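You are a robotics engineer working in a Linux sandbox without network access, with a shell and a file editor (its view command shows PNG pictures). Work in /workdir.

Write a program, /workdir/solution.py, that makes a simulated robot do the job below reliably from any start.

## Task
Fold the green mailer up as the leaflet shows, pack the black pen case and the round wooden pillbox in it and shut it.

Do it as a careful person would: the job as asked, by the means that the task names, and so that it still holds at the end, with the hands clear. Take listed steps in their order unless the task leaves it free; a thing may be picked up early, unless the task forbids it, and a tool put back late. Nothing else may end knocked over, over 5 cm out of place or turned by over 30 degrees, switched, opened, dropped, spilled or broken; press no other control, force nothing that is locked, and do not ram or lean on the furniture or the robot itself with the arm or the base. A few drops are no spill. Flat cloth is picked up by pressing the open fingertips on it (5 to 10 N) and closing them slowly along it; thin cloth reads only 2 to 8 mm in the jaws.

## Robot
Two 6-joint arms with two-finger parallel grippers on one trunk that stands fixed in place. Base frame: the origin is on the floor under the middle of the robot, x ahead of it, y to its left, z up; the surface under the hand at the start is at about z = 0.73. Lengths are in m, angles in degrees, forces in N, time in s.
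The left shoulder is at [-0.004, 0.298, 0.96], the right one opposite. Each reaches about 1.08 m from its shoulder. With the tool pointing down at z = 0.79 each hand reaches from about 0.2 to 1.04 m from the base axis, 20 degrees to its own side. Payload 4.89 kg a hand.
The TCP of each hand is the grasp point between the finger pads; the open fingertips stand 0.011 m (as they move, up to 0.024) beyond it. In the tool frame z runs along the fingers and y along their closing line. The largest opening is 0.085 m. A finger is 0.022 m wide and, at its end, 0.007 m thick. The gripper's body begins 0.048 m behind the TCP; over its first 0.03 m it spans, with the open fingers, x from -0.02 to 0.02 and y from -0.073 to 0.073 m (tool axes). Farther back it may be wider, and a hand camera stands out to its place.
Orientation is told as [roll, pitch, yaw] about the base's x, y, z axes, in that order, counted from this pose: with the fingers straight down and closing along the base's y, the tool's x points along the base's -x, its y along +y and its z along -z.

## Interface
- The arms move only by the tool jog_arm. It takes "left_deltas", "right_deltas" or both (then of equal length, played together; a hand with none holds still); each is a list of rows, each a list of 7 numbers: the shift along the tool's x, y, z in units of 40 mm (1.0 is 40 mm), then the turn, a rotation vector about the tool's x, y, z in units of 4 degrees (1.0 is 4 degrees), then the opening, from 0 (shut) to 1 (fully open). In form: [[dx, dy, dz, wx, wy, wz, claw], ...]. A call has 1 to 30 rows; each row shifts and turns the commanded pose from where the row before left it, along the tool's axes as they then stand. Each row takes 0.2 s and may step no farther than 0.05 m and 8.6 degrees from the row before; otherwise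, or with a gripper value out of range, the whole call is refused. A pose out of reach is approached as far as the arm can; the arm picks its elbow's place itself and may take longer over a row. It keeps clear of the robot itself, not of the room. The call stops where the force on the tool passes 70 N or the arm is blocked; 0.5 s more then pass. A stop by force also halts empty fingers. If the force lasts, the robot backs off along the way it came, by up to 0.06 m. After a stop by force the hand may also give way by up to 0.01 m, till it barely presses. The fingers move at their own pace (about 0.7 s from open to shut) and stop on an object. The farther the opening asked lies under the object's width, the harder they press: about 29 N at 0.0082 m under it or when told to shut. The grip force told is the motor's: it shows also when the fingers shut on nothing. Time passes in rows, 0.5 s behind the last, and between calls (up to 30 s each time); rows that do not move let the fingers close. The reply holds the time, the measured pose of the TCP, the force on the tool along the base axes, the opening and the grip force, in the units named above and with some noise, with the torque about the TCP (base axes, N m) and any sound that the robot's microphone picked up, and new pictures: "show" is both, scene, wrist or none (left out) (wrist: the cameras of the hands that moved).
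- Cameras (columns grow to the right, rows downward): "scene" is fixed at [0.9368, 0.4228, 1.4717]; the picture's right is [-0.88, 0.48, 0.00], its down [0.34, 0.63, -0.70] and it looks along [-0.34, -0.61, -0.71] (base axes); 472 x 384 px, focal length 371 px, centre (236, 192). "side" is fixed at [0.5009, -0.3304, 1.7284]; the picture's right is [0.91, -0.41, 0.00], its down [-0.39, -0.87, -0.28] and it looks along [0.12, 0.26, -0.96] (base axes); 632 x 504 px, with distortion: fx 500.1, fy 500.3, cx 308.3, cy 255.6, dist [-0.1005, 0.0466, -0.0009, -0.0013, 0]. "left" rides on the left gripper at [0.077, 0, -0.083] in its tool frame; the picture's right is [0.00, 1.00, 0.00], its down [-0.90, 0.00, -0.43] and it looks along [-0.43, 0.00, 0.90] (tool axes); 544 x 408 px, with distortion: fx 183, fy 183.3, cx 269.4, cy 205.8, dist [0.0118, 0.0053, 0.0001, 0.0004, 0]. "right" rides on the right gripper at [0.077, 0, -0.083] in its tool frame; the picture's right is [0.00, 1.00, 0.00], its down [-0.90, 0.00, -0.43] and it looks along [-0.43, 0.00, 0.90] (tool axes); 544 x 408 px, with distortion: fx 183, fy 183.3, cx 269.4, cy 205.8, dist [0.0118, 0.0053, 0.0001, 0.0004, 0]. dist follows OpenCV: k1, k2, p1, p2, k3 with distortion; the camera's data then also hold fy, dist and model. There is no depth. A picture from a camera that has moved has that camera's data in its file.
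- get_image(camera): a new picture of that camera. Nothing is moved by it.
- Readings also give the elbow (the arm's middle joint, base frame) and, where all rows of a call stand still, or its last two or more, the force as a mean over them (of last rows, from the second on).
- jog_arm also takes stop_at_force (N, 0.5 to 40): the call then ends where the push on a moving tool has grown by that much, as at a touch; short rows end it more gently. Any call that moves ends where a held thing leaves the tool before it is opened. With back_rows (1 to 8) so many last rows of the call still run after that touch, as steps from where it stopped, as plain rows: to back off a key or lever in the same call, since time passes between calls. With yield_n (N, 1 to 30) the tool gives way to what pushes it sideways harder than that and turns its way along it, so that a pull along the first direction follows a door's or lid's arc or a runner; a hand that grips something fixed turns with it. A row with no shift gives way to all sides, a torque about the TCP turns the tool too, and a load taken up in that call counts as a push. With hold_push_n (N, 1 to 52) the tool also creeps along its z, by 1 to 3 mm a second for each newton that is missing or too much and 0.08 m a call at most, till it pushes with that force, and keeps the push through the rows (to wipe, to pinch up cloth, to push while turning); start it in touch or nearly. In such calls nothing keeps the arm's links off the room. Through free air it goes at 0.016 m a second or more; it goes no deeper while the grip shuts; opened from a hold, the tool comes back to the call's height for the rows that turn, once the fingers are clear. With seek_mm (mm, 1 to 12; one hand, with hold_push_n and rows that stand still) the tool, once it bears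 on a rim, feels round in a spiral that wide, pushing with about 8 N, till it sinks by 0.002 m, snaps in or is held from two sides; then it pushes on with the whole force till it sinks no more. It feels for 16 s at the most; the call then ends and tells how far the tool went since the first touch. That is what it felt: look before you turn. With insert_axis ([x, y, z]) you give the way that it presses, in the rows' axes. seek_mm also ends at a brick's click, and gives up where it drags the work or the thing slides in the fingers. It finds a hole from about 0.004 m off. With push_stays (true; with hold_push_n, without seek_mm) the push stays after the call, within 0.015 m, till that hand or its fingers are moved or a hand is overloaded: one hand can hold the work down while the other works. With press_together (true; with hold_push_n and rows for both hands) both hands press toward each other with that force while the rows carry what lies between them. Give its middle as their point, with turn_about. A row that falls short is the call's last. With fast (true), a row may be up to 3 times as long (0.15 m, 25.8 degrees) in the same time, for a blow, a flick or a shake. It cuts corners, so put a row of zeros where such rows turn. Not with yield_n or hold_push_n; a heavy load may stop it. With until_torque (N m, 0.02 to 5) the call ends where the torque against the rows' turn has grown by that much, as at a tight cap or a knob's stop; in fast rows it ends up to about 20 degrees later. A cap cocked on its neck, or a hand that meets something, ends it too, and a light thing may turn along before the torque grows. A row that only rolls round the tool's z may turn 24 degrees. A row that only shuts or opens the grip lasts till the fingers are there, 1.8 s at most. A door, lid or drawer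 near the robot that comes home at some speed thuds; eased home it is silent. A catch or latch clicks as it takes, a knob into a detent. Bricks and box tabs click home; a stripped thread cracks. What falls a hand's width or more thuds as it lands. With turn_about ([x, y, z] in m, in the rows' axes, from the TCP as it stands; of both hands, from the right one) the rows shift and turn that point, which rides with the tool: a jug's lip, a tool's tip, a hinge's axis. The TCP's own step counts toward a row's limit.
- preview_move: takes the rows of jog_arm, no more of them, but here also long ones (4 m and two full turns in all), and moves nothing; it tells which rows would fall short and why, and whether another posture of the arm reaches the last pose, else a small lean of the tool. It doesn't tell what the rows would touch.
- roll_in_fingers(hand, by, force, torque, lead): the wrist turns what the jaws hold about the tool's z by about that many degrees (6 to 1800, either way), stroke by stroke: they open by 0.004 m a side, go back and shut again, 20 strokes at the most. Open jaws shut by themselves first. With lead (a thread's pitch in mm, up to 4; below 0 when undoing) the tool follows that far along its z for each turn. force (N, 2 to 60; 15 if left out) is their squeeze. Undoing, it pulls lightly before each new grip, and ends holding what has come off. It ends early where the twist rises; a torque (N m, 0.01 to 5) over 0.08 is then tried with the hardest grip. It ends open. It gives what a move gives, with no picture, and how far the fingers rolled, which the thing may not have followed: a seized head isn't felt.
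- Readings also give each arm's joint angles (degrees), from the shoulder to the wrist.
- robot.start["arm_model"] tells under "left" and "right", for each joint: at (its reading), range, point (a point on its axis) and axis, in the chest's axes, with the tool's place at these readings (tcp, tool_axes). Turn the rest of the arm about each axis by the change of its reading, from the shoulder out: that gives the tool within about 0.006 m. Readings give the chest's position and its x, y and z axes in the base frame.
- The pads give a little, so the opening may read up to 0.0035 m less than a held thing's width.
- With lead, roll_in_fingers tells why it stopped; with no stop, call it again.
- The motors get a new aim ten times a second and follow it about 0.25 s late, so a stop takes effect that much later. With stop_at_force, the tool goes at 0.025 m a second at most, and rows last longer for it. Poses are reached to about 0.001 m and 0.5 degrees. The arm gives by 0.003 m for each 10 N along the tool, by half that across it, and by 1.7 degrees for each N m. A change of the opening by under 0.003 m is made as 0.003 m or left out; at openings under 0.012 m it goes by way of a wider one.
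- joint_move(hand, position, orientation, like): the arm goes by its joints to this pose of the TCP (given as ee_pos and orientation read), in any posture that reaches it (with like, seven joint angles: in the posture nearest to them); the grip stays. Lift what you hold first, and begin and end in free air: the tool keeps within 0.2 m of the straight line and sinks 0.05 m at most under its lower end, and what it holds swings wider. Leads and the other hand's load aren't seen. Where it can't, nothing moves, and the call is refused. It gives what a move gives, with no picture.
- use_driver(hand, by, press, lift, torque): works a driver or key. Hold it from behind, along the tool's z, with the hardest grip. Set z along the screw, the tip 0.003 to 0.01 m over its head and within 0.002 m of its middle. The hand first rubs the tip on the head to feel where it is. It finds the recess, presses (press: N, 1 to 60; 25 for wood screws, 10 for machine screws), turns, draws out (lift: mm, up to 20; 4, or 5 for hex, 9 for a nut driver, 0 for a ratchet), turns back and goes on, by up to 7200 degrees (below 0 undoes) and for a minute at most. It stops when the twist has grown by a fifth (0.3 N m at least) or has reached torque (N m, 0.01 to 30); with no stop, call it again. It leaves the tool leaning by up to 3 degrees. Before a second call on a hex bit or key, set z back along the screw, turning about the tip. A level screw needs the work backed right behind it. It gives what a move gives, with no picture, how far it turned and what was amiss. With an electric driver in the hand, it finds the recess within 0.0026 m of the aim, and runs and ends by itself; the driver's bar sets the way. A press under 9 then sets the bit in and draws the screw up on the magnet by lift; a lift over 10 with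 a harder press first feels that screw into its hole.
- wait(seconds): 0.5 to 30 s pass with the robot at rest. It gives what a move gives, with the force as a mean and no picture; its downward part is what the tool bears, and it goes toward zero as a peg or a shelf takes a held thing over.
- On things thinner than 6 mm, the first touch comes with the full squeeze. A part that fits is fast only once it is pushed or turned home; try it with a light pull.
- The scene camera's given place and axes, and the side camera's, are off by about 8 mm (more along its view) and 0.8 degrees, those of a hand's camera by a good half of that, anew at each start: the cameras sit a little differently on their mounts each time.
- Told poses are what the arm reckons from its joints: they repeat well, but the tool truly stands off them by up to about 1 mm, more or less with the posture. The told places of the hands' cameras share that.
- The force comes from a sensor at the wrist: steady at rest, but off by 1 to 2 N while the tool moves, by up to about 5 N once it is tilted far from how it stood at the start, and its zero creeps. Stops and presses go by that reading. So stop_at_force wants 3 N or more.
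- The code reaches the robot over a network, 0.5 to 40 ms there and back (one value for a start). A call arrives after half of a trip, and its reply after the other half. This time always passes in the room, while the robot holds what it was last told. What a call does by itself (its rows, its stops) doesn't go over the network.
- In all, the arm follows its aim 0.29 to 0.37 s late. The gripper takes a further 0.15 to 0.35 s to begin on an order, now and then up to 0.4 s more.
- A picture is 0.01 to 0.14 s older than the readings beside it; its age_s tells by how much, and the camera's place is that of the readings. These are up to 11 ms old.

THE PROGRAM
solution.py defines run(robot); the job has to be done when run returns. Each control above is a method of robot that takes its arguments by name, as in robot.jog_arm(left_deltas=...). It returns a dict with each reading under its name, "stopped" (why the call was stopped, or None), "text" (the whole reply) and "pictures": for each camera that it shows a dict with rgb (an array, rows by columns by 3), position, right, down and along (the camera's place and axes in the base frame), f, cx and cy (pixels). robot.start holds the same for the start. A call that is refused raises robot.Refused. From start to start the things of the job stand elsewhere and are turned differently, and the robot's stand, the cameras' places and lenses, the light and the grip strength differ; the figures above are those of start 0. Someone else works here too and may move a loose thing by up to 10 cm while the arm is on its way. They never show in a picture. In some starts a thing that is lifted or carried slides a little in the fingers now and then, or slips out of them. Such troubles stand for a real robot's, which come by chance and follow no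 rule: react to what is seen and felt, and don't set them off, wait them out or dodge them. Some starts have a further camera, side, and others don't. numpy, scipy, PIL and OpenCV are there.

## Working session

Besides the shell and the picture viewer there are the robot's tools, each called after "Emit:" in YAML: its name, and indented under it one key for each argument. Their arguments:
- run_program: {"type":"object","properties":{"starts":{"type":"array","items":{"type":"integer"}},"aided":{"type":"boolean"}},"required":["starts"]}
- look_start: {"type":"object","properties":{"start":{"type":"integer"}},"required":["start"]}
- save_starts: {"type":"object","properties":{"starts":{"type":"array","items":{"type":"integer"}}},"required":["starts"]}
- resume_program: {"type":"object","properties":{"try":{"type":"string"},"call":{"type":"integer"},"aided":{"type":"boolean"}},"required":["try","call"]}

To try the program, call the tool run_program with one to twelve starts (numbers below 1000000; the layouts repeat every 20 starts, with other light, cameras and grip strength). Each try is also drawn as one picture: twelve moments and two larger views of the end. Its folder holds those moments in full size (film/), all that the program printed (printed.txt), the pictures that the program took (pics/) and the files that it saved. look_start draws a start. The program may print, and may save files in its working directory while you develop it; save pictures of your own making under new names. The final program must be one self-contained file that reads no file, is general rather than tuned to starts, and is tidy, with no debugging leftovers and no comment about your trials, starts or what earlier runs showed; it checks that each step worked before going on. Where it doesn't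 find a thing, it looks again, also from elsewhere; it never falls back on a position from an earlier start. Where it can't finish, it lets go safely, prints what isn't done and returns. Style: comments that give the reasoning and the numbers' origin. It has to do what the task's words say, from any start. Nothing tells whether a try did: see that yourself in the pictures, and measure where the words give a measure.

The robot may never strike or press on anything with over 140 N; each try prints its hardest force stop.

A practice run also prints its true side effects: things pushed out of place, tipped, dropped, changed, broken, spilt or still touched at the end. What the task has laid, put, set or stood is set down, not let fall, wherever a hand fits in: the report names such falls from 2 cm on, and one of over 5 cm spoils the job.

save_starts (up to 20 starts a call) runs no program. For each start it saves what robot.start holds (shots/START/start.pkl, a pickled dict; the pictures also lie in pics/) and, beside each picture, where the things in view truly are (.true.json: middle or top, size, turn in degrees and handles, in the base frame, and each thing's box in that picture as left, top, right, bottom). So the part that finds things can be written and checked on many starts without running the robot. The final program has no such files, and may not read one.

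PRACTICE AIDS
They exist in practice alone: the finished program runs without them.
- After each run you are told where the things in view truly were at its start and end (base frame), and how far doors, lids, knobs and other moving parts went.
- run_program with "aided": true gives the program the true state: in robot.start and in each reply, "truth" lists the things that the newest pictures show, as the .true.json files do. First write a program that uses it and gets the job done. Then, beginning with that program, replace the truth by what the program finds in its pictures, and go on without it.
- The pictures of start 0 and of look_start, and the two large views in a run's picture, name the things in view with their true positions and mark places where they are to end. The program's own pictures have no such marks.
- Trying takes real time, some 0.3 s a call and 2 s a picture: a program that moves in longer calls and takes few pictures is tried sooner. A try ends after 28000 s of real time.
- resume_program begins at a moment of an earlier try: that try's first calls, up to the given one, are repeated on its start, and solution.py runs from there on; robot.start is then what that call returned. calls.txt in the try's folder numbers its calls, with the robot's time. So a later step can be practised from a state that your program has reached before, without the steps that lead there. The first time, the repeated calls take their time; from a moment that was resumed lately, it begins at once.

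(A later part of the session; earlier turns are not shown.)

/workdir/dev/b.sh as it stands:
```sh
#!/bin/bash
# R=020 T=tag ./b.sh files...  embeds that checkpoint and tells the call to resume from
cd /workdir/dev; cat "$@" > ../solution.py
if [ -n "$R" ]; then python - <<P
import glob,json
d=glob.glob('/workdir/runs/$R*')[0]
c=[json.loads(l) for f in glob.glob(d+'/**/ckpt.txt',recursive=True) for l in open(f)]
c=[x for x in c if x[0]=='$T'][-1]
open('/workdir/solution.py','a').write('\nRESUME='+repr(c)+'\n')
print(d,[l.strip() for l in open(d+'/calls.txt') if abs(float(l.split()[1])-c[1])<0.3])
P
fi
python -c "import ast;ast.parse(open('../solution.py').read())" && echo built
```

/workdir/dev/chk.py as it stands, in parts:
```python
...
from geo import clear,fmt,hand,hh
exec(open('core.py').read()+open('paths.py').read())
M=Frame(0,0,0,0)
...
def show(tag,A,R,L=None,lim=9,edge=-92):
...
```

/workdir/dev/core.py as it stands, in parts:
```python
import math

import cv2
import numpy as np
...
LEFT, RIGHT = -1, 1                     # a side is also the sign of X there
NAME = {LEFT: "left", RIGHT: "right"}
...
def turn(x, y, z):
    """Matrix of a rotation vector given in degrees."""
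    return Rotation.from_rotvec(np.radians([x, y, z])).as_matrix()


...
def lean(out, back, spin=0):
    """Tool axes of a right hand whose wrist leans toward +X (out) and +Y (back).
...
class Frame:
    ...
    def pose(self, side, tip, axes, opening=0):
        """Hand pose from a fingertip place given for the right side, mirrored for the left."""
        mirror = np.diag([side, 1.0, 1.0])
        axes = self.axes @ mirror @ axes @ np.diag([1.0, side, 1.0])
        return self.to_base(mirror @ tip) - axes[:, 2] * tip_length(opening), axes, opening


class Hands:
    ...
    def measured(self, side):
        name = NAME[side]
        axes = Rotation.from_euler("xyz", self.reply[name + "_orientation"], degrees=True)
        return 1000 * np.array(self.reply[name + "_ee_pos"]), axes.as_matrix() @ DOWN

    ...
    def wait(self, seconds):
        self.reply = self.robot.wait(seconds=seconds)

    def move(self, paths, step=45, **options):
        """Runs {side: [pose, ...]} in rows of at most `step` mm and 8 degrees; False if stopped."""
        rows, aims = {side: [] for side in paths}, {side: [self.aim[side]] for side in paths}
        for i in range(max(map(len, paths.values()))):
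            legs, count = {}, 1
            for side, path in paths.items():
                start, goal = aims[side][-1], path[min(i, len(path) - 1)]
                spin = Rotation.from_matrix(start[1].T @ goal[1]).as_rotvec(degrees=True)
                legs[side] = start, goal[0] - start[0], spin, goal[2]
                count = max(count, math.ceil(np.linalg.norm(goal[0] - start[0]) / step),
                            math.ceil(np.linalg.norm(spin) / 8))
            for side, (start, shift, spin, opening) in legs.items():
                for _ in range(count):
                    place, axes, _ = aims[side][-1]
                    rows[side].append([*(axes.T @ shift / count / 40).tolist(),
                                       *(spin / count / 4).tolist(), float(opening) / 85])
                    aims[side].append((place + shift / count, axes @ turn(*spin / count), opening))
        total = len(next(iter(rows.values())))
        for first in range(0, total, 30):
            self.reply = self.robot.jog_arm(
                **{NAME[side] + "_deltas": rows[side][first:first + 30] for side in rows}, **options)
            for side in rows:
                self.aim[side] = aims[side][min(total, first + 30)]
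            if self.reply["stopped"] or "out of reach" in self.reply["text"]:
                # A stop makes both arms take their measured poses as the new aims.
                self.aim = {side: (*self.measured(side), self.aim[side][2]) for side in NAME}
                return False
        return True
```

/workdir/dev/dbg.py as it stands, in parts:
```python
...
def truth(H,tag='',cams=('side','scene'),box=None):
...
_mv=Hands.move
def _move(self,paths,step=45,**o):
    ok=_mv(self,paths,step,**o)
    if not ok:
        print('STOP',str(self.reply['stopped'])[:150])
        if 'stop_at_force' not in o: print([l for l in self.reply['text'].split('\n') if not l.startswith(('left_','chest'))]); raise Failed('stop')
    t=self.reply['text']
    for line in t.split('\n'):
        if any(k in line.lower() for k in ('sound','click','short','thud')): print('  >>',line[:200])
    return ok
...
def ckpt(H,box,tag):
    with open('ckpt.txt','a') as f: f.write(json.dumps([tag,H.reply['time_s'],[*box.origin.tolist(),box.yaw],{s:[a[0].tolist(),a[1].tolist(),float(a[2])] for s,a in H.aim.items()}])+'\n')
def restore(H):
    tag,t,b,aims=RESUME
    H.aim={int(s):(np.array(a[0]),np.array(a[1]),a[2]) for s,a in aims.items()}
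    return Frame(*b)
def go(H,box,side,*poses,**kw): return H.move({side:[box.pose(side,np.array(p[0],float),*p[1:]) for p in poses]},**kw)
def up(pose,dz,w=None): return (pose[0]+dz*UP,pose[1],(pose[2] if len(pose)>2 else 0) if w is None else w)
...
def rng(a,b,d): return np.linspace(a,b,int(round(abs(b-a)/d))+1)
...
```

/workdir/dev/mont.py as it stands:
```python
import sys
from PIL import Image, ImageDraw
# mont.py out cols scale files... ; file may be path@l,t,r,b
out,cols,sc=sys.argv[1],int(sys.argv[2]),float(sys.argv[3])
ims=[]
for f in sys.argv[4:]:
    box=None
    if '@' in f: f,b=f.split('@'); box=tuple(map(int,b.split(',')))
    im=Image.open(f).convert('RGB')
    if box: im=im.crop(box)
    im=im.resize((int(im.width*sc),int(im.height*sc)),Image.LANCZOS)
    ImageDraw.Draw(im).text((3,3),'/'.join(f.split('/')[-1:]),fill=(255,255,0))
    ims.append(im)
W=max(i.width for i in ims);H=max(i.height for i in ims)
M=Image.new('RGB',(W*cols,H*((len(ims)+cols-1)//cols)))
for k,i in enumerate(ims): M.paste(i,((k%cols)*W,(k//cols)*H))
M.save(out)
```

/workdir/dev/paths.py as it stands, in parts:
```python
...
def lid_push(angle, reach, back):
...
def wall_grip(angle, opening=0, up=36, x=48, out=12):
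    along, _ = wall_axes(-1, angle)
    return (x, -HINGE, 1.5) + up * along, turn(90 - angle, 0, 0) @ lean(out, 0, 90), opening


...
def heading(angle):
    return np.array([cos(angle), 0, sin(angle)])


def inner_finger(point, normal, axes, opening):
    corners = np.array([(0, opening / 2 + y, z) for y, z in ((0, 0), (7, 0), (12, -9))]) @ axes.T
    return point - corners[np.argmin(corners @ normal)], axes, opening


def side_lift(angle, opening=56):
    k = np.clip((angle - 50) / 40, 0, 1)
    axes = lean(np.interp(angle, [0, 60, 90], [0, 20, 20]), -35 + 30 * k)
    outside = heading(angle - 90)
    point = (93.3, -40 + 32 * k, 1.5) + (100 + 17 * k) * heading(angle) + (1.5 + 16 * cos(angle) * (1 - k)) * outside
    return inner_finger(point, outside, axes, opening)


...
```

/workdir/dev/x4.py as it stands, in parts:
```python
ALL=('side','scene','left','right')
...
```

Emit:
resume_program:
  try: "runs/021_start17"
  call: 67
  aided: true

```text
start 17: the program ran to its end; ended at 154 s after 44 calls; force stops 0; side effects: order box front is still touched; picture: runs/022_start17/film.png
truly, at the start (base frame, m): green mailer middle [0.522, -0.023, 0.731], turned -88.0 degrees; black pen case middle [0.785, -0.282, 0.739], turned 151.0 degrees; green mailer inside top [0.526, -0.023, 0.733], turned -88.0 degrees; round wooden pillbox middle [0.658, -0.239, 0.74], turned 148.0 degrees; green mailer left outer wall middle [0.519, 0.103, 0.731], turned to -0.0 degrees (shut 90.0, open 0.0); green mailer left back ear middle [0.606, 0.095, 0.731], turned to 0.0 degrees (shut 90.0, open 0.0); green mailer left wall top middle [0.518, 0.139, 0.731], turned to 0.0 degrees (shut 90.0, open 0.0); green mailer back wall middle [0.611, -0.02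, 0.731], turned to -0.0 degrees (shut 90.0, open 0.0); green mailer left inner wall middle [0.517, 0.174, 0.731], turned to 0.0 degrees (shut 90.0, open 0.0); green mailer left front ear middle [0.431, 0.09, 0.731], turned to -0.0 degrees (shut 90.0, open 0.0); green mailer left lid wing middle [0.696, 0.088, 0.731], turned to 0.0 degrees (shut 90.0, open 0.0); green mailer front wall middle [0.433, -0.025, 0.731], turned to -0.0 degrees (shut 90.0, open 0.0); green mailer lid middle [0.698, -0.018, 0.731], turned to -0.0 degrees (shut 90.0, open 0.0); green mailer right back ear middle [0.613, -0.135, 0.731], turned to 0.0 degrees (shut 90.0, open 0.0); green mailer right outer wall middle [0.525, -0.149, 0.731], turned to -0.0 degrees (shut 90.0, open 0.0); green mailer right inner wall middle [0.527, -0.22, 0.731], turned to 0.0 degrees (shut 90.0, open 0.0)
truly, at the end (base frame, m): green mailer middle [0.573, 0.033, 0.732], turned -89.0 degrees; black pen case middle [0.785, -0.282, 0.739], turned 151.0 degrees; green mailer inside top [0.577, 0.033, 0.733], turned -89.0 degrees; round wooden pillbox middle [0.658, -0.239, 0.74], turned 148.0 degrees; green mailer right front ear middle [0.541, -0.056, 0.764], turned to 93.4 degrees (shut 90.0, open 0.0); green mailer front wall middle [0.514, 0.032, 0.764], turned to 86.9 degrees (shut 90.0, open 0.0); green mailer right outer wall middle [0.575, -0.093, 0.732], turned to 0.0 degrees (shut 90.0, open 0.0); green mailer left front ear middle [0.538, 0.12, 0.764], turned to 93.3 degrees (shut 90.0, open 0.0); green mailer right back ear middle [0.616, -0.058, 0.769], turned to 86.2 degrees (shut 90.0, open 0.0); green mailer left back ear middle [0.613, 0.125, 0.769], turned to 86.5 degrees (shut 90.0, open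 0.0); green mailer left lid wing middle [0.662, 0.14, 0.847], turned to 0.1 degrees (shut 90.0, open 0.0); green mailer right wall top middle [0.576, -0.129, 0.732], turned to 1.1 degrees (shut 90.0, open 0.0); green mailer left outer wall middle [0.57, 0.159, 0.732], turned to 0.3 degrees (shut 90.0, open 0.0); green mailer left wall top middle [0.57, 0.194, 0.732], turned to -0.3 degrees (shut 90.0, open 0.0); green mailer back wall middle [0.639, 0.034, 0.763], turned to 73.1 degrees (shut 90.0, open 0.0); green mailer left inner wall middle [0.569, 0.23, 0.732], turned to 0.3 degrees (shut 90.0, open 0.0)
truly, parts that move: green mailer left outer wall turns from 90 (shut) to 0 (open) degrees: -0 at the start, -0.8 to 0.7 on the way, 0.3 at the end; green mailer left back ear turns from 90 (shut) to 0 (open) degrees: 0 at the start, -19.8 to 155.6 on the way, 86.5 at the end; green mailer left wall top turns from 90 (shut) to 0 (open) degrees: 0 at the start, -0.3 to 0.2 on the way, -0.3 at the end; green mailer back wall turns from 90 (shut) to 0 (open) degrees: -0 at the start, -0 to 144.8 on the way, 73.1 at the end; green mailer left inner wall turns from 90 (shut) to 0 (open) degrees: 0 at the start, 0 to 0.4 on the way, 0.3 at the end; green mailer left front ear turns from 90 (shut) to 0 (open) degrees: -0 at the start, -19.2 to 166.5 on the way, 93.3 at the end; green mailer left lid wing turns from 90 (shut) to 0 (open) degrees: 0 at the start, 0 to 0.1 on the way, 0.1 at the end; green mailer front wall turns from 90 (shut) to 0 (open) degrees: -0 at the start, -0 to 144.9 on the way, 86.9 at the end
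[walls] t=97 ([0.543, 0.032, 0.732], -89.0, 0) B=85 F=86 beL=-8 feL=-7 lid=1 FL [ 0.1 -0.1 -1.1] FR [-0.7  0.7  0. ]
grip 2.7 25.4 [-0.3 -0.3 -0.1]
[moved] t=101 ([0.573, 0.033, 0.732], -89.0, 0) B=83 F=87 beL=-8 feL=-7 feR=-7 FL [-0.1  0.  -0.9] FR [-1.1 -0.7 -0.4]
[ear max] t=108 ([0.573, 0.033, 0.732], -89.0, 0) B=74 F=87 beL=-8 beR=154 feL=-7 feR=-7 topR=1 FL [-1.1  0.1 -0.7] FR [-0.4 -1.7  0.4]
[ear rest] t=113 ([0.573, 0.033, 0.732], -89.0, 0) B=74 F=87 beL=-8 beR=86 feL=-7 feR=-7 topR=1 FL [-0.9  0.4 -0.8] FR [-1.5 -2.1 -0.9]
[ear max] t=118 ([0.573, 0.033, 0.732], -89.0, 0) B=74 F=87 beL=-8 beR=86 feL=-7 feR=167 topR=1 FL [-1.9 -1.5 -0.7] FR [-0.2  1.   0.2]
[ear rest] t=123 ([0.573, 0.033, 0.732], -89.0, 0) B=74 F=87 beL=-8 beR=86 feL=-7 feR=94 topR=1 FL [-1.2 -0.5 -0.9] FR [-1.2 -0.8 -0.8]
grip 2.7 25.6 [-1.   0.2  0.8]
[ear max] t=139 ([0.573, 0.032, 0.732], -89.0, 0) B=74 F=87 beL=156 beR=86 feL=-7 feR=94 topR=1 FL [-2.6 -0.2 -0.4] FR [-0.1 -0.1 -0.2]
[ear rest] t=144 ([0.573, 0.033, 0.732], -89.0, 0) B=73 F=87 beL=87 beR=86 feL=-7 feR=94 topR=1 FL [-0.9 -0.8 -1.2] FR [-0.  -0.7 -0.4]
[ear max] t=150 ([0.572, 0.033, 0.732], -89.0, 0) B=73 F=87 beL=86 beR=86 feL=166 feR=94 topR=1 FL [-1.3  0.6 -0.2] FR [ 0.5 -0.3  0.2]
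[ear rest] t=154 ([0.573, 0.033, 0.732], -89.0, 0) B=73 F=87 beL=86 beR=86 feL=93 feR=93 topR=1 FL [ 0.6 -0.8 -0.6] FR [-0.2 -0.1  0. ]
[ears] t=154 ([0.573, 0.033, 0.732], -89.0, 0) B=73 F=87 beL=86 beR=86 feL=93 feR=93 topR=1 FL [ 0.6 -0.8 -0.6] FR [-0.2 -0.1  0. ]
```

```bash
cd /workdir/dev; python - <<'E'
s=open('paths.py').read()
a=s.index('def side_lift')
s=s[:a]+'''def side_lift(angle, y=-8, opening=0):
    """the finger's inner flank on the free edge, the tip 22 mm under it"""
    out = np.interp(angle, [40, 90], [30, 14])
    axes, edge = lean(out, -4), (93.3, y, 1.5) + 137 * heading(angle)
    return edge + 22 * axes[:, 2] - (11 + opening / 2) * axes[:, 1], axes, opening


def roll(bend):
    """inner finger on the inner wall, outer finger behind the outer wall"""
    crease = (93.3, -8, 66.5) + 6.9 * heading(90 + bend / 2)
    outside = heading(bend)
    axes = lean(np.interp(bend, [0, 100, 165], [20, 22, 0]), -4)
    point = crease + np.interp(bend, [0, 130, 180], [46, 46, 44]) * heading(90 + bend) + 1.5 * outside
    opening = 62 if bend < 90 else (97 - point[0]) / -axes[0, 1]
    corners = np.array([(0, opening / 2 + y, z) for y, z in ((0, 0), (7, 0), (12, -9))]) @ axes.T
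    return point - corners[np.argmin(corners @ outside)], axes, opening
'''
a=s.index('def inner_finger'); b=s.index('def side_lift')
s=s[:a]+s[b:]
s+='''

def tilted(pose, angle):
    axes, pivot = turn(-angle, 0, 0), np.array([0, 58.0, 0])
    return (pivot + axes @ (pose[0] - pivot), axes @ pose[1], *pose[2:])
'''
open('paths.py','w').write(s)
E
cat > s3.py <<'E'
exec(open('chk.py').read())
A0={'front':88,'back':84,'fearR':92,'fearL':92,'bearR':88,'bearL':88}
L=wall_grip(88,x=58)
for a in (15,30,60,75,90): show(f'sl{a}',{**A0,'outR':a},side_lift(a),L)
for a in (45,70,90): show(f'slo{a}',{**A0,'outR':a},side_lift(a,opening=62),L)
for b in (0,30,60,85,90,110,135,160,180):
    r=roll(b); show(f'roll{b} w={r[2]:.0f}',{**A0,'outR':90,'topR':b/2,'inR':b/2},r,L,lim=12)
for a in (60,80,100): show(f'lid{a}',{**A0,'back':a,'outR':45},lid_push(a,None,0),L,lim=12)
E
python s3.py
```

```text
sl15 tip=[224.  -6.  12.] tip1/inR:-0 tip-1/table:8 []  || L: fol/front:8 hh=242 []
sl30 tip=[210.  -6.  46.] tip1/inR:-1 []  || L: fol/front:8 hh=226 []
sl60 tip=[163.  -6.  96.] tip1/inR:-1 []  || L: fol/front:8 hh=173 []
sl75 tip=[132.  -6. 110.] tip1/inR:-1 tip-1/inR:8 []  || L: fol/front:8 hh=136 []
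sl90 tip=[ 99.  -6. 115.] tip1/inR:-0 tip-1/inR:4 []  || L: fol/front:8 hh=96 []
slo45 tip=[217.  -6.  59.] tip1/inR:-1 []  || L: fol/front:8 hh=212 []
slo70 tip=[172.  -6.  95.] tip1/inR:-1 []  || L: fol/front:8 hh=156 []
slo90 tip=[129.  -6. 107.] tip1/inR:-0 []  || L: fol/front:8 hh=107 []
roll0 w=62 tip=[132.  -7.  96.] tip1/inR:-0 []  || L: fol/front:8 link/front:10 link/fearL:11 hh=116 []
roll30 w=62 tip=[105.  -8. 100.] tip1/inR:-0 []  || L: fol/front:8 link/front:10 link/fearL:11 hh=91 []
roll60 w=62 tip=[86. -8. 83.] tip1/inR:-1 []  || L: fol/front:8 link/front:10 link/fearL:11 hh=72 []
roll85 w=62 tip=[72. -8. 66.] tip1/inR:-1 tip-1/outR:6 tip-1/bearR:9 tip-1/topR:10 tip-1/fearR:10 []  || L: fol/front:8 link/front:10 link/fearL:11 hh=62 []
roll90 w=59 tip=[70. -8. 62.] tip1/inR:-1 tip-1/outR:2 tip-1/bearR:6 tip-1/fearR:7 tip-1/topR:8 []  || L: fol/front:8 link/front:10 link/fearL:11 hh=62 []
roll110 w=56 tip=[70. -8. 47.] tip1/inR:-1 tip-1/outR:2 tip-1/bearR:5 tip-1/fearR:7 tip-1/topR:11 []  || L: fol/front:8 link/front:10 link/fearL:11 hh=61 []
roll135 w=44 tip=[75. -8. 34.] tip1/inR:-1 tip-1/outR:2 tip-1/bearR:4 tip-1/fearR:7 tip-1/topR:9 fol/topR:10 fol/outR:10 []  || L: fol/front:8 link/front:10 link/fearL:11 hh=52 []
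roll160 w=27 tip=[83. -8. 26.] tip1/inR:-0 tip-1/outR:2 fol/outR:3 tip-1/topR:3 fol/topR:3 tip-1/bearR:4 link/outR:5 link/topR:5 tip-1/fearR:7 fol/fearR:9 link/fearR:10 tip-1/inR:10 fol/inR:10 link/inR:11 []  || L: fol/front:8 link/front:10 link/fearL:11 hh=54 []
roll180 w=12 tip=[91. -8. 22.] tip1/inR:-0 fol/inR:-0 fol/topR:0 tip1/topR:0 link/inR:1 link/topR:1 tip1/fearR:2 fol/outR:2 tip-1/outR:2 tip-1/topR:2 fol/fearR:3 link/outR:3 link/fearR:4 tip-1/bearR:4 tip1/bearR:6 tip-1/fearR:7 tip1/outR:7 tip-1/inR:9 []  || L: fol/front:8 link/front:10 link/fearL:11 hh=65 []
lid60 tip=[ 22. 186. 181.] tip1/flap:-0 tip-1/flap:0 fol/flap:8 link/flap:11 coup/flap:11 []  || L: fol/front:8 link/front:10 link/fearL:11 hh=170 []
lid80 tip=[ 15. 109. 209.] tip-1/flap:0 tip1/flap:0 fol/flap:10 coup/flap:12 []  || L: fol/front:8 link/front:10 link/fearL:11 hh=123 []
lid100 tip=[  8.  29. 209.] tip-1/flap:-1 tip1/flap:-1 []  || L: fol/front:8 link/front:10 link/fearL:11 hh=71 []
```

```bash
cd /workdir/dev; sed -i 's/\[46, 46, 44\]/[46, 44, 40]/' paths.py; cat >> x4.py <<'E'
def lift_side(H,box,side):
    G=wall_grip(88,x=58)
    go(H,box,-side,*[tilted(G,a) for a in (0,8,15,22)]); truth(H,'tilted',box=box)
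    p,a,w=side_lift(16,-32)
    go(H,box,side,((200,-40,130),a),(p+(32,0,70),a),(p+(32,0,-3),a),(p+(0,0,-3),a),side_lift(20,-32),side_lift(25,-32)); truth(H,'hooked',box=box)
    go(H,box,-side,*[tilted(G,a) for a in (15,8,0)],up(G,-3)); truth(H,'lowered',box=box)
    go(H,box,side,*[side_lift(x,np.interp(x,[25,70],[-32,-8])) for x in rng(33,97,8)]); truth(H,'side up',box=box,cams=ALL); H.wait(3)
    go(H,box,side,*[side_lift(x) for x in rng(88,40,12)],up(side_lift(35),90)); truth(H,'side rest',box=box)
def right_back(H,box,side):
    p,a=lid_push(52,None,0)
    go(H,box,side,((190,20,190),a),((190,p[1],190),a),((110,p[1],p[2]),a),(p,a),*[lid_push(x,None,0) for x in rng(60,102,7)]); truth(H,'B pushed',box=box,cams=ALL)
    go(H,box,side,*[lid_push(x,None,0) for x in (95,88,80)],up(lid_push(78,None,0),50),((190,30,250),lean(20,0))); truth(H,'B rest',box=box,cams=ALL)
def roll_side(H,box,side):
    p,a,w=side_lift(40,opening=62)
    go(H,box,side,(p+(15,0,80),a,62),(p+(15,0,0),a,62),*[side_lift(x,opening=62) for x in rng(40,88,12)],roll(0)); truth(H,'r0',box=box)
    for b0,b1 in ((10,60),(70,90),(100,130),(138,162),(168,180)):
        go(H,box,side,*[roll(b) for b in rng(b0,b1,8)],step=12); truth(H,f'r{b1}',box=box,cams=('side',NAME[side]))
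    p,a,w=roll(180); go(H,box,side,*[((90,-8,p[2]),a,0)]*4); truth(H,'pinched',box=box,cams=('side',NAME[side])); print(H.opening(side),H.reply[NAME[side]+'_grip_force'])
    go(H,box,side,*[((88,-8,p[2]),a,40)]*3); truth(H,'opened',box=box,cams=('side',NAME[side]))
    go(H,box,side,((88,-8,110),a,40),((150,-8,130),lean(15,0),40)); truth(H,'left',box=box,cams=ALL)
E
cat > m.py <<'E'
def main(H):
    box=restore(H)
    lift_side(H,box,LEFT); ckpt(H,box,'lifted')
    right_back(H,box,LEFT); ckpt(H,box,'righted')
    roll_side(H,box,LEFT); ckpt(H,box,'rolled')
E
R=022 T=ears ./b.sh core.py paths.py dbg.py x4.py m.py
```

```text
/workdir/runs/022_start17 ['105 154.3 s jog_arm', '106 154.3 s get_image', '107 154.3 s get_image', '108 154.3 s get_image', '109 154.3 s get_image', '110 154.3 s get_image', '111 154.3 s get_image']
built
```

Emit:
resume_program:
  try: "runs/022_start17"
  call: 105
  aided: true

```text
start 17: the program ran to its end; ended at 185 s after 38 calls; force stops 0; side effects: order box front is still touched; order box left side is still touched; order box left inner is still touched; picture: runs/023_start17/film.png
truly, at the start (base frame, m): green mailer middle [0.522, -0.023, 0.731], turned -88.0 degrees; black pen case middle [0.785, -0.282, 0.739], turned 151.0 degrees; green mailer inside top [0.526, -0.023, 0.733], turned -88.0 degrees; round wooden pillbox middle [0.658, -0.239, 0.74], turned 148.0 degrees; green mailer left outer wall middle [0.519, 0.103, 0.731], turned to -0.0 degrees (shut 90.0, open 0.0); green mailer left back ear middle [0.606, 0.095, 0.731], turned to 0.0 degrees (shut 90.0, open 0.0); green mailer left wall top middle [0.518, 0.139, 0.731], turned to 0.0 degrees (shut 90.0, open 0.0); green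 mailer back wall middle [0.611, -0.02, 0.731], turned to -0.0 degrees (shut 90.0, open 0.0); green mailer left inner wall middle [0.517, 0.174, 0.731], turned to 0.0 degrees (shut 90.0, open 0.0); green mailer left front ear middle [0.431, 0.09, 0.731], turned to -0.0 degrees (shut 90.0, open 0.0); green mailer left lid wing middle [0.696, 0.088, 0.731], turned to 0.0 degrees (shut 90.0, open 0.0); green mailer front wall middle [0.433, -0.025, 0.731], turned to -0.0 degrees (shut 90.0, open 0.0); green mailer lid middle [0.698, -0.018, 0.731], turned to -0.0 degrees (shut 90.0, open 0.0); green mailer right back ear middle [0.613, -0.135, 0.731], turned to 0.0 degrees (shut 90.0, open 0.0); green mailer right outer wall middle [0.525, -0.149, 0.731], turned to -0.0 degrees (shut 90.0, open 0.0); green mailer right inner wall middle [0.527, -0.22, 0.731], turned to 0.0 degrees (shut 90.0, open 0.0)
truly, at the end (base frame, m): green mailer middle [0.573, 0.033, 0.731], turned -89.0 degrees; black pen case middle [0.785, -0.282, 0.739], turned 151.0 degrees; green mailer inside top [0.577, 0.033, 0.733], turned -89.0 degrees; round wooden pillbox middle [0.658, -0.239, 0.74], turned 148.0 degrees; green mailer left wall top middle [0.571, 0.123, 0.796], turned to 98.0 degrees (shut 90.0, open 0.0); green mailer left inner wall middle [0.572, 0.092, 0.779], turned to 23.1 degrees (shut 90.0, open 0.0); green mailer left outer wall middle [0.571, 0.126, 0.764], turned to 90.3 degrees (shut 90.0, open 0.0); green mailer left front ear middle [0.538, 0.121, 0.764], turned to 93.2 degrees (shut 90.0, open 0.0); green mailer right front ear middle [0.542, -0.056, 0.764], turned to 93.4 degrees (shut 90.0, open 0.0); green mailer front wall middle [0.515, 0.032, 0.764], turned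 to 87.8 degrees (shut 90.0, open 0.0); green mailer left lid wing middle [0.634, 0.141, 0.851], turned to 0.1 degrees (shut 90.0, open 0.0); green mailer right back ear middle [0.609, -0.058, 0.764], turned to 86.2 degrees (shut 90.0, open 0.0); green mailer right outer wall middle [0.576, -0.093, 0.732], turned to 0.7 degrees (shut 90.0, open 0.0); green mailer back wall middle [0.632, 0.034, 0.764], turned to 85.8 degrees (shut 90.0, open 0.0); green mailer lid middle [0.637, 0.035, 0.851], turned to 1.4 degrees (shut 90.0, open 0.0); green mailer right wall top middle [0.576, -0.129, 0.732], turned to 1.1 degrees (shut 90.0, open 0.0)
truly, parts that move: green mailer left outer wall turns from 90 (shut) to 0 (open) degrees: -0 at the start, -0 to 90.5 on the way, 90.3 at the end; green mailer left back ear turns from 90 (shut) to 0 (open) degrees: 0 at the start, -7.8 to 155.6 on the way, 90.9 at the end; green mailer left wall top turns from 90 (shut) to 0 (open) degrees: 0 at the start, -0.3 to 98 on the way, 98 at the end; green mailer back wall turns from 90 (shut) to 0 (open) degrees: -0 at the start, -0 to 92.4 on the way, 85.8 at the end; green mailer left inner wall turns from 90 (shut) to 0 (open) degrees: 0 at the start, 0 to 23.1 on the way, 23.1 at the end; green mailer left front ear turns from 90 (shut) to 0 (open) degrees: -0 at the start, -7.4 to 166.5 on the way, 93.2 at the end; green mailer left lid wing turns from 90 (shut) to 0 (open) degrees: 0 at the start, 0 to 0.1 on the way, 0.1 at the end; green mailer front wall turns from 90 (shut) to 0 (open) degrees: -0 at the start, -0 to 92.4 on the way, 87.8 at the end
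[tilted] t=156 ([0.578, 0.033, 0.753], -89.0, 22) B=73 F=88 beL=86 beR=86 feL=93 feR=93 topR=1 FL [ 0.6 -0.5 -1.1] FR [-0.6 -0.4 -0.3]
[hooked] t=158 ([0.577, 0.032, 0.753], -89.0, 22) B=73 F=88 beL=86 beR=86 feL=93 feR=93 inL=7 outL=9 topL=8 topR=1 FL [-3.5  0.1 -0.7] FR [ 2.4 -0.1 -0.1]
[lowered] t=160 ([0.574, 0.032, 0.731], -89.0, 0) B=73 F=88 beL=86 beR=86 feL=93 feR=93 inL=8 outL=18 topL=9 topR=1 FL [-1.6 -1.2 -0.4] FR [0.8 0.2 4.9]
[side up] t=163 ([0.574, 0.032, 0.732], -89.0, 0) F=88 beL=91 beR=86 feL=93 feR=93 inL=10 outL=90 topL=12 topR=1 FL [-2.  -0.7 -1. ] FR [ 1.2 -0.5  5.6]
[side rest] t=168 ([0.573, 0.033, 0.732], -89.0, 0) B=73 F=88 beR=86 feL=93 feR=93 inL=1 topL=1 topR=1 FL [-0.6 -0.3 -0.8] FR [ 0.6 -0.7  5.8]
[B pushed] t=173 ([0.572, 0.033, 0.736], -89.0, 5) B=92 F=92 beR=86 feL=93 feR=93 lid=9 topR=1 FL [-0.5  0.9 -1.4] FR [ 0.2 -3.   6.2]
[B rest] t=176 ([0.573, 0.033, 0.732], -89.0, 0) B=86 F=88 beL=87 beR=86 feL=93 feR=93 lid=1 topR=1 FL [-0.3 -0.2 -0.1] FR [-0.8 -0.5  6. ]
[r0] t=179 ([0.573, 0.033, 0.732], -89.0, 0) B=86 F=88 beL=89 beR=86 feL=93 feR=93 inL=3 outL=89 topL=4 topR=1 FL [-1.5 -0.5 -0.7] FR [-0.5 -1.1  6.8]
[r60] t=181 ([0.573, 0.033, 0.732], -89.0, 0) B=85 F=88 beL=91 beR=86 feL=93 feR=93 inL=13 lid=1 outL=90 topL=43 topR=1 FL [-1.4  0.6  0.9] FR [-0.3 -1.1  6.7]
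[r90] t=183 ([0.573, 0.033, 0.731], -89.0, 0) B=85 F=88 beR=86 feL=93 feR=93 inL=12 lid=1 outL=90 topL=71 topR=1 FL [-1.5 -0.6  1.2] FR [-0.4 -0.8  6.6]
STOP stopped in row 5 (left hand): the held thing left the tool; the commanded pose is now the measured one
['time_s: 185.2', 'right_ee_pos: [0.516, -0.0312, 0.7909]', 'right_orientation: [-2.2, -11.9, 91.7]', 'right_wrist_force: [-1.1, 0.3, 0.8]', 'right_ft_torque: [-0.09, -0.14, -0.03]', 'right_opening: 0.0027', 'right_grip_force: 24.9', 'right_joint angles: [23.3, 29.7, 0.0, 113.4, 149.6, 79.8, -67.6]', 'right_elbow: [0.2498, -0.3299, 1.3289]', "left joints allow a turn about the tool's z of: [190.0, -160.0]", 'stopped in row 5 (left hand): the held thing left the tool; the commanded pose is now the measured one']
failed stop
```

```bash
cd /workdir/dev; python - <<'E'
s=open('core.py').read()
a=s.index('    def move(self')
s=s[:a]+'''    def rows_to(self, starts, goals, step):
        """Splits the way into rows of at most `step` mm and 8 degrees: a list of {side: pose}."""
        spins = {side: Rotation.from_matrix(starts[side][1].T @ goal[1]).as_rotvec(degrees=True)
                 for side, goal in goals.items()}
        count = max(1, *(math.ceil(max(np.linalg.norm(goal[0] - starts[side][0]) / step,
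                                       np.linalg.norm(spins[side]) / 8)) for side, goal in goals.items()))
        return [{side: (starts[side][0] + part * (goal[0] - starts[side][0]),
                        starts[side][1] @ turn(*part * spins[side]), goal[2])
                 for side, goal in goals.items()} for part in np.arange(1, count + 1) / count]

    def move(self, paths, step=45, carrying=False, **options):
        """Runs {side: [pose, ...]}; a shorter path waits at its end. False if it was stopped."""
        plan = []
        for i in range(max(map(len, paths.values()))):
            goals = {side: path[min(i, len(path) - 1)] for side, path in paths.items()}
            plan += self.rows_to(plan[-1] if plan else self.aim, goals, step)
        while plan:
            part, rows, wanted = plan[:30], {}, dict(self.aim)
            for side in part[0]:
                poses = [self.aim[side]] + [row[side] for row in part]
                rows[NAME[side] + "_deltas"] = [
                    [*(a[1].T @ (b[0] - a[0]) / 40).tolist(),
                     *(Rotation.from_matrix(a[1].T @ b[1]).as_rotvec(degrees=True) / 4).tolist(),
                     float(b[2]) / 85] for a, b in zip(poses, poses[1:])]
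            self.reply = self.robot.jog_arm(**rows, **options)
            why = self.reply["stopped"] or ("out of reach" in self.reply["text"] and "out of reach")
            if not why:
                self.aim.update(part[-1])
                plan = plan[30:]
                continue
            # A stop makes both arms take their measured poses as the new aims.
            row = re.search(r"row (\\d+)", why)
            done = min(int(row.group(1)), len(part)) if row else len(part)
            wanted.update(part[done - 1])
            self.aim = {side: (*self.measured(side), wanted[side][2]) for side in NAME}
            if carrying or "left the tool" not in why:
                return False
            # Card that brushes both fingers counts as held; its parting is no reason to stop.
            plan = self.rows_to(self.aim, wanted, step) + [{**wanted, **row} for row in plan[done:]]
        return True
'''
s=s.replace("import math\n","import math\nimport re\n")
open('core.py','w').write(s)
s=open('dbg.py').read()
s=s.replace("    ok=_mv(self,paths,step,**o)\n","    ok=_mv(self,paths,step,**o)\n")
open('dbg.py','w').write(s)
E
cat > m.py <<'E'
def main(H):
    box=restore(H)
    roll_side(H,box,LEFT); ckpt(H,box,'rolled')
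E
R=023 T=righted ./b.sh core.py paths.py dbg.py x4.py m.py
```

```text
/workdir/runs/023_start17 ['129 175.5 s jog_arm', '130 175.5 s get_image', '131 175.5 s get_image', '132 175.5 s get_image', '133 175.5 s get_image']
built
```

Emit:
resume_program:
  try: "runs/023_start17"
  call: 129
  aided: true

```text
start 17: the program ran to its end; ended at 195 s after 31 calls; force stops 0; side effects: order box front is still touched; picture: runs/024_start17/film.png
truly, at the start (base frame, m): green mailer middle [0.522, -0.023, 0.731], turned -88.0 degrees; black pen case middle [0.785, -0.282, 0.739], turned 151.0 degrees; green mailer inside top [0.526, -0.023, 0.733], turned -88.0 degrees; round wooden pillbox middle [0.658, -0.239, 0.74], turned 148.0 degrees; green mailer left outer wall middle [0.519, 0.103, 0.731], turned to -0.0 degrees (shut 90.0, open 0.0); green mailer left back ear middle [0.606, 0.095, 0.731], turned to 0.0 degrees (shut 90.0, open 0.0); green mailer left wall top middle [0.518, 0.139, 0.731], turned to 0.0 degrees (shut 90.0, open 0.0); green mailer back wall middle [0.611, -0.02, 0.731], turned to -0.0 degrees (shut 90.0, open 0.0); green mailer left inner wall middle [0.517, 0.174, 0.731], turned to 0.0 degrees (shut 90.0, open 0.0); green mailer left front ear middle [0.431, 0.09, 0.731], turned to -0.0 degrees (shut 90.0, open 0.0); green mailer left lid wing middle [0.696, 0.088, 0.731], turned to 0.0 degrees (shut 90.0, open 0.0); green mailer front wall middle [0.433, -0.025, 0.731], turned to -0.0 degrees (shut 90.0, open 0.0); green mailer lid middle [0.698, -0.018, 0.731], turned to -0.0 degrees (shut 90.0, open 0.0); green mailer right back ear middle [0.613, -0.135, 0.731], turned to 0.0 degrees (shut 90.0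, open 0.0); green mailer right outer wall middle [0.525, -0.149, 0.731], turned to -0.0 degrees (shut 90.0, open 0.0); green mailer right inner wall middle [0.527, -0.22, 0.731], turned to 0.0 degrees (shut 90.0, open 0.0)
truly, at the end (base frame, m): green mailer middle [0.573, 0.033, 0.731], turned -89.0 degrees; black pen case middle [0.785, -0.282, 0.739], turned 151.0 degrees; green mailer inside top [0.577, 0.033, 0.733], turned -89.0 degrees; round wooden pillbox middle [0.658, -0.239, 0.74], turned 148.0 degrees; green mailer right front ear middle [0.542, -0.056, 0.764], turned to 93.4 degrees (shut 90.0, open 0.0); green mailer front wall middle [0.515, 0.032, 0.764], turned to 87.7 degrees (shut 90.0, open 0.0); green mailer left inner wall middle [0.571, 0.137, 0.805], turned to 41.3 degrees (shut 90.0, open 0.0); green mailer left lid wing middle [0.636, 0.14, 0.851], turned to 0.1 degrees (shut 90.0, open 0.0); green mailer left wall top middle [0.57, 0.165, 0.786], turned to 56.8 degrees (shut 90.0, open 0.0); green mailer right back ear middle [0.609, -0.058, 0.765], turned to 86.2 degrees (shut 90.0, open 0.0); green mailer right outer wall middle [0.576, -0.093, 0.732], turned to 0.6 degrees (shut 90.0, open 0.0); green mailer right wall top middle [0.576, -0.129, 0.732], turned to 1.1 degrees (shut 90.0, open 0.0); green mailer left outer wall middle [0.57, 0.146, 0.757], turned to 51.6 degrees (shut 90.0, open 0.0); green mailer back wall middle [0.632, 0.034, 0.764], turned to 85.0 degrees (shut 90.0, open 0.0); green mailer left front ear middle [0.538, 0.122, 0.764], turned to 89.3 degrees (shut 90.0, open 0.0); green mailer left back ear middle [0.605, 0.125, 0.765], turned to 86.6 degrees (shut 90.0, open 0.0)
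truly, parts that move: green mailer left outer wall turns from 90 (shut) to 0 (open) degrees: -0 at the start, -0 to 90.5 on the way, 51.6 at the end; green mailer left back ear turns from 90 (shut) to 0 (open) degrees: 0 at the start, 0 to 91 on the way, 86.6 at the end; green mailer left wall top turns from 90 (shut) to 0 (open) degrees: 0 at the start, -0.3 to 98.8 on the way, 56.8 at the end; green mailer back wall turns from 90 (shut) to 0 (open) degrees: -0 at the start, -0 to 92.4 on the way, 85 at the end; green mailer left inner wall turns from 90 (shut) to 0 (open) degrees: 0 at the start, 0 to 80.4 on the way, 41.3 at the end; green mailer left front ear turns from 90 (shut) to 0 (open) degrees: -0 at the start, -0 to 93.3 on the way, 89.3 at the end; green mailer left lid wing turns from 90 (shut) to 0 (open) degrees: 0 at the start, 0 to 0.1 on the way, 0.1 at the end; green mailer front wall turns from 90 (shut) to 0 (open) degrees: -0 at the start, -0 to 92.4 on the way, 87.7 at the end
[r0] t=179 ([0.573, 0.033, 0.732], -89.0, 0) B=85 F=88 beL=89 beR=86 feL=93 feR=93 inL=3 outL=89 topL=4 topR=1 FL [-1.8 -1.3 -0.6] FR [-0.7 -0.6  6. ]
[r60] t=181 ([0.573, 0.033, 0.731], -89.0, 0) B=85 F=88 beR=86 feL=93 feR=93 inL=14 lid=1 outL=90 topL=43 topR=1 FL [-1.1  0.2  1.5] FR [-0.3 -0.9  6.4]
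[r90] t=183 ([0.573, 0.033, 0.732], -89.0, 0) B=85 F=88 beR=86 feL=93 feR=93 inL=12 lid=1 outL=90 topL=72 topR=1 FL [-1.3 -1.5  1.2] FR [-0.  -0.7  6.3]
[r130] t=186 ([0.573, 0.033, 0.731], -89.0, 0) B=86 F=88 beR=86 feL=93 feR=93 inL=25 lid=1 outL=90 topL=99 topR=1 FL [ 0.8 -0.6  1.8] FR [-2.4  0.4  6.4]
[r162] t=189 ([0.572, 0.033, 0.731], -89.0, 0) B=86 F=88 beR=86 feL=92 feR=93 inL=59 lid=1 outL=90 topL=99 topR=1 FL [ 1.2 -0.   1.4] FR [-4.1 -1.   6.9]
[r180] t=190 ([0.572, 0.034, 0.731], -89.0, 0) B=86 F=88 beR=86 feL=89 feR=93 inL=77 lid=1 outL=89 topL=88 topR=1 FL [ 8.5 -1.1  3.3] FR [-5.3 -1.2  6.5]
[pinched] t=192 ([0.572, 0.034, 0.731], -89.0, 0) B=86 F=88 beR=86 feL=89 feR=93 inL=80 lid=1 outL=89 topL=86 topR=1 FL [ 7.7 -1.   3.3] FR [-5.4 -1.1  6.7]
18.9 26.3
[opened] t=193 ([0.572, 0.034, 0.732], -89.0, 0) B=86 F=88 beR=86 feL=89 feR=93 inL=67 lid=1 outL=88 topL=87 topR=1 FL [ 0.4  0.1 -0.1] FR [-2.6 -1.9  7.6]
[left] t=195 ([0.573, 0.033, 0.731], -89.0, 0) B=85 F=88 beL=87 beR=86 feL=89 feR=93 inL=41 outL=52 topL=57 topR=1 FL [-0.5 -0.5 -0.7] FR [-2.6 -0.6  5.7]
```

```bash
cd /workdir/runs/024_start17; ls pics | grep png | tr '\n' ' '; f=$(ls pics/*left.png | tail -5 | tr '\n' ' '); python ../../dev/mont.py /tmp/m.png 2 2 $(ls pics/*left.png | tail -4| head -2 | sed 's/$/@72,108,472,408/') $(ls pics/*side.png | tail -3| head -1 | sed 's/$/@130,170,430,400/')  $(ls pics/*right.png | tail -1 | sed 's/$/@0,0,400,300/')
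```

```text
157_side.png 158_scene.png 160_side.png 161_left.png 163_side.png 164_left.png 167_side.png 168_left.png 172_side.png 173_left.png 175_side.png 176_left.png 178_side.png 179_left.png 181_side.png 182_left.png 184_side.png 185_scene.png 186_left.png 187_right.png 
```

View /tmp/m.png

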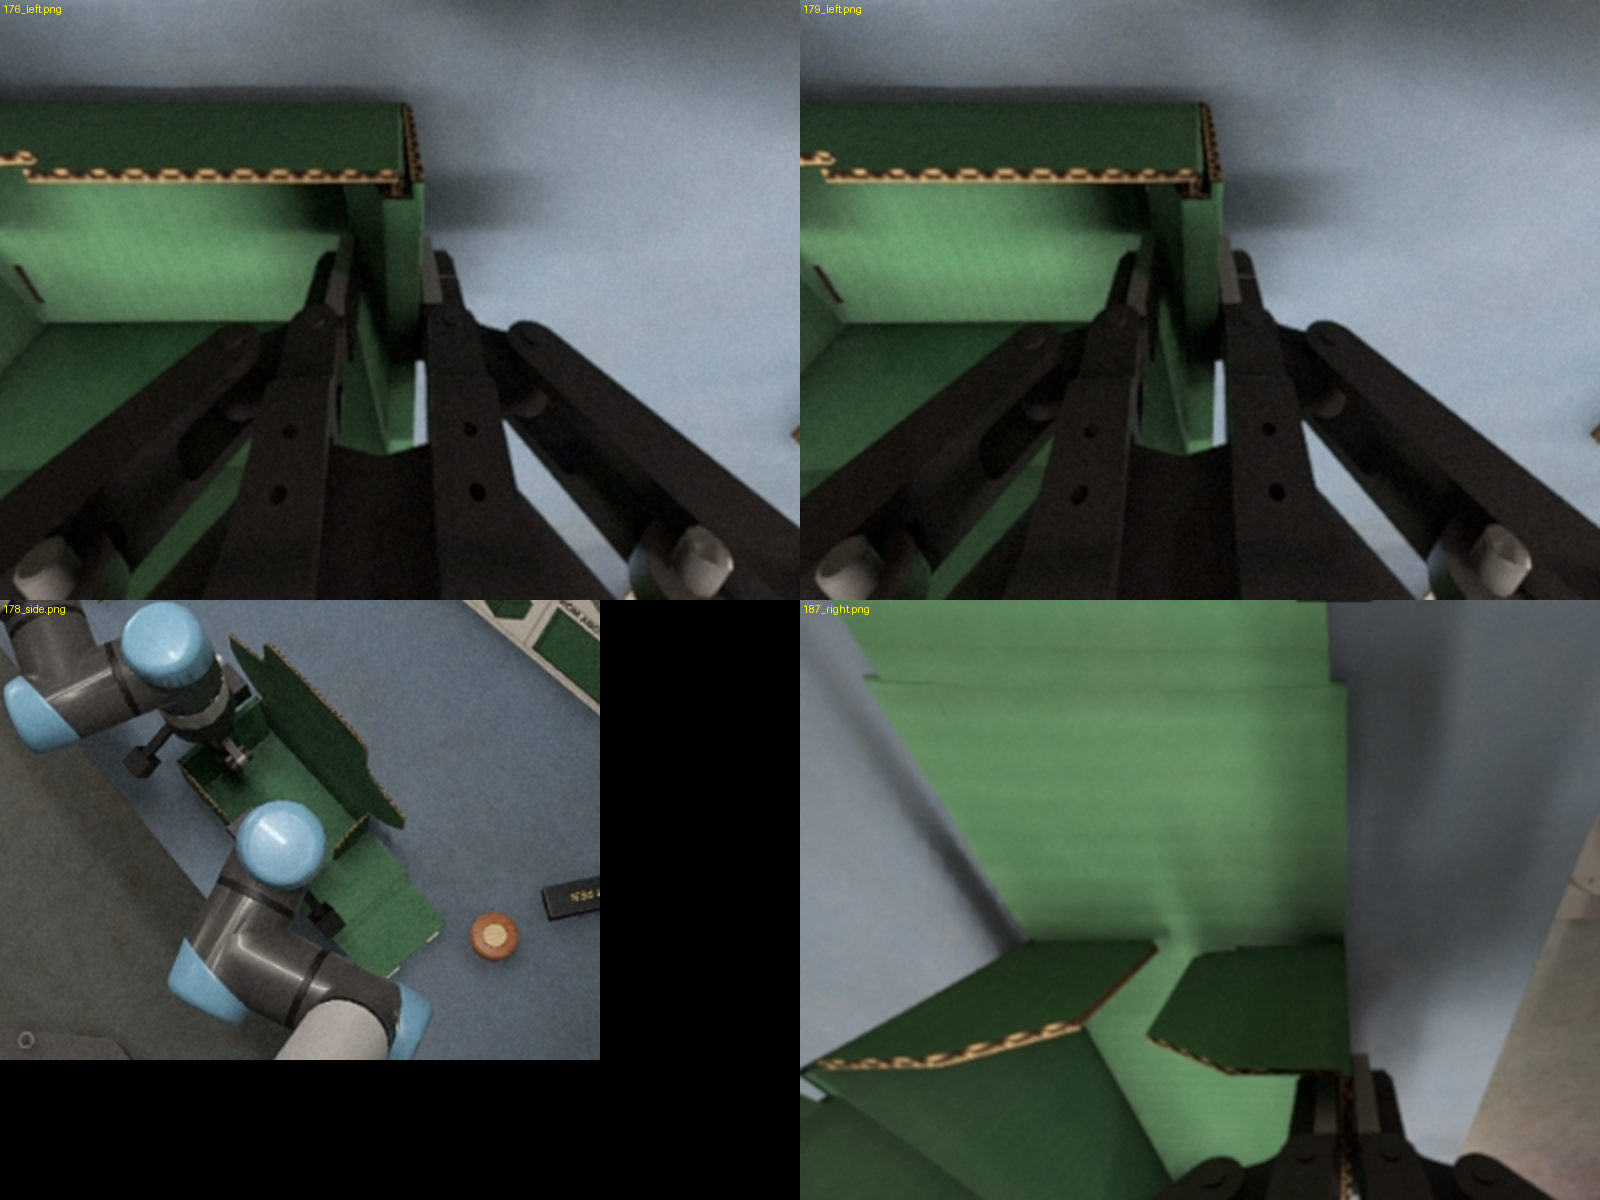

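```bash
cd /workdir/dev; cat > m.py <<'E'
def main(H):
    box=restore(H); side=LEFT
    p,a,w=roll(180); H.aim[LEFT]=box.pose(LEFT,np.array((90,-8,p[2])),a,0)
    def T(t): truth(H,t+f' o={H.opening(side):.1f}',box=box,cams=('side',))
    def P(x,z,out,w): return ((x,-8,z),lean(out,-4),w)
    go(H,box,side,P(86,26,0,0),P(86,26,0,0)); T('centred')
    go(H,box,side,P(86,29,0,0),P(86,32,0,0),P(86,32,0,0)); T('lift')
    go(H,box,side,P(86,26,0,0),P(86,26,6,0),P(86,26,12,0),P(86,26,12,0)); T('rot+')
    go(H,box,side,P(83,26,0,30),P(83,26,0,30),P(81,18,-4,36),P(81,9,-8,36),P(84,9,-8,0),P(86,9,-8,0),P(86,9,-8,0),P(86,9,-8,0)); T('deep')
    go(H,box,side,P(86,10,-4,0),P(86,11,0,0),P(86,12,4,0),P(86,12,4,0)); T('deep rot')
    go(H,box,side,P(87,16,4,0),P(87,16,4,0)); T('deep lift')
    go(H,box,side,*[P(86,14,0,40)]*3); T('open')
E
R=023 T=righted ./b.sh core.py paths.py dbg.py x4.py m.py; grep " 19[12]\." ../runs/024_start17/calls.txt
```

```text
/workdir/runs/023_start17 ['129 175.5 s jog_arm', '130 175.5 s get_image', '131 175.5 s get_image', '132 175.5 s get_image', '133 175.5 s get_image']
built
150 192.1 s jog_arm
151 192.1 s get_image
152 192.1 s get_image
```

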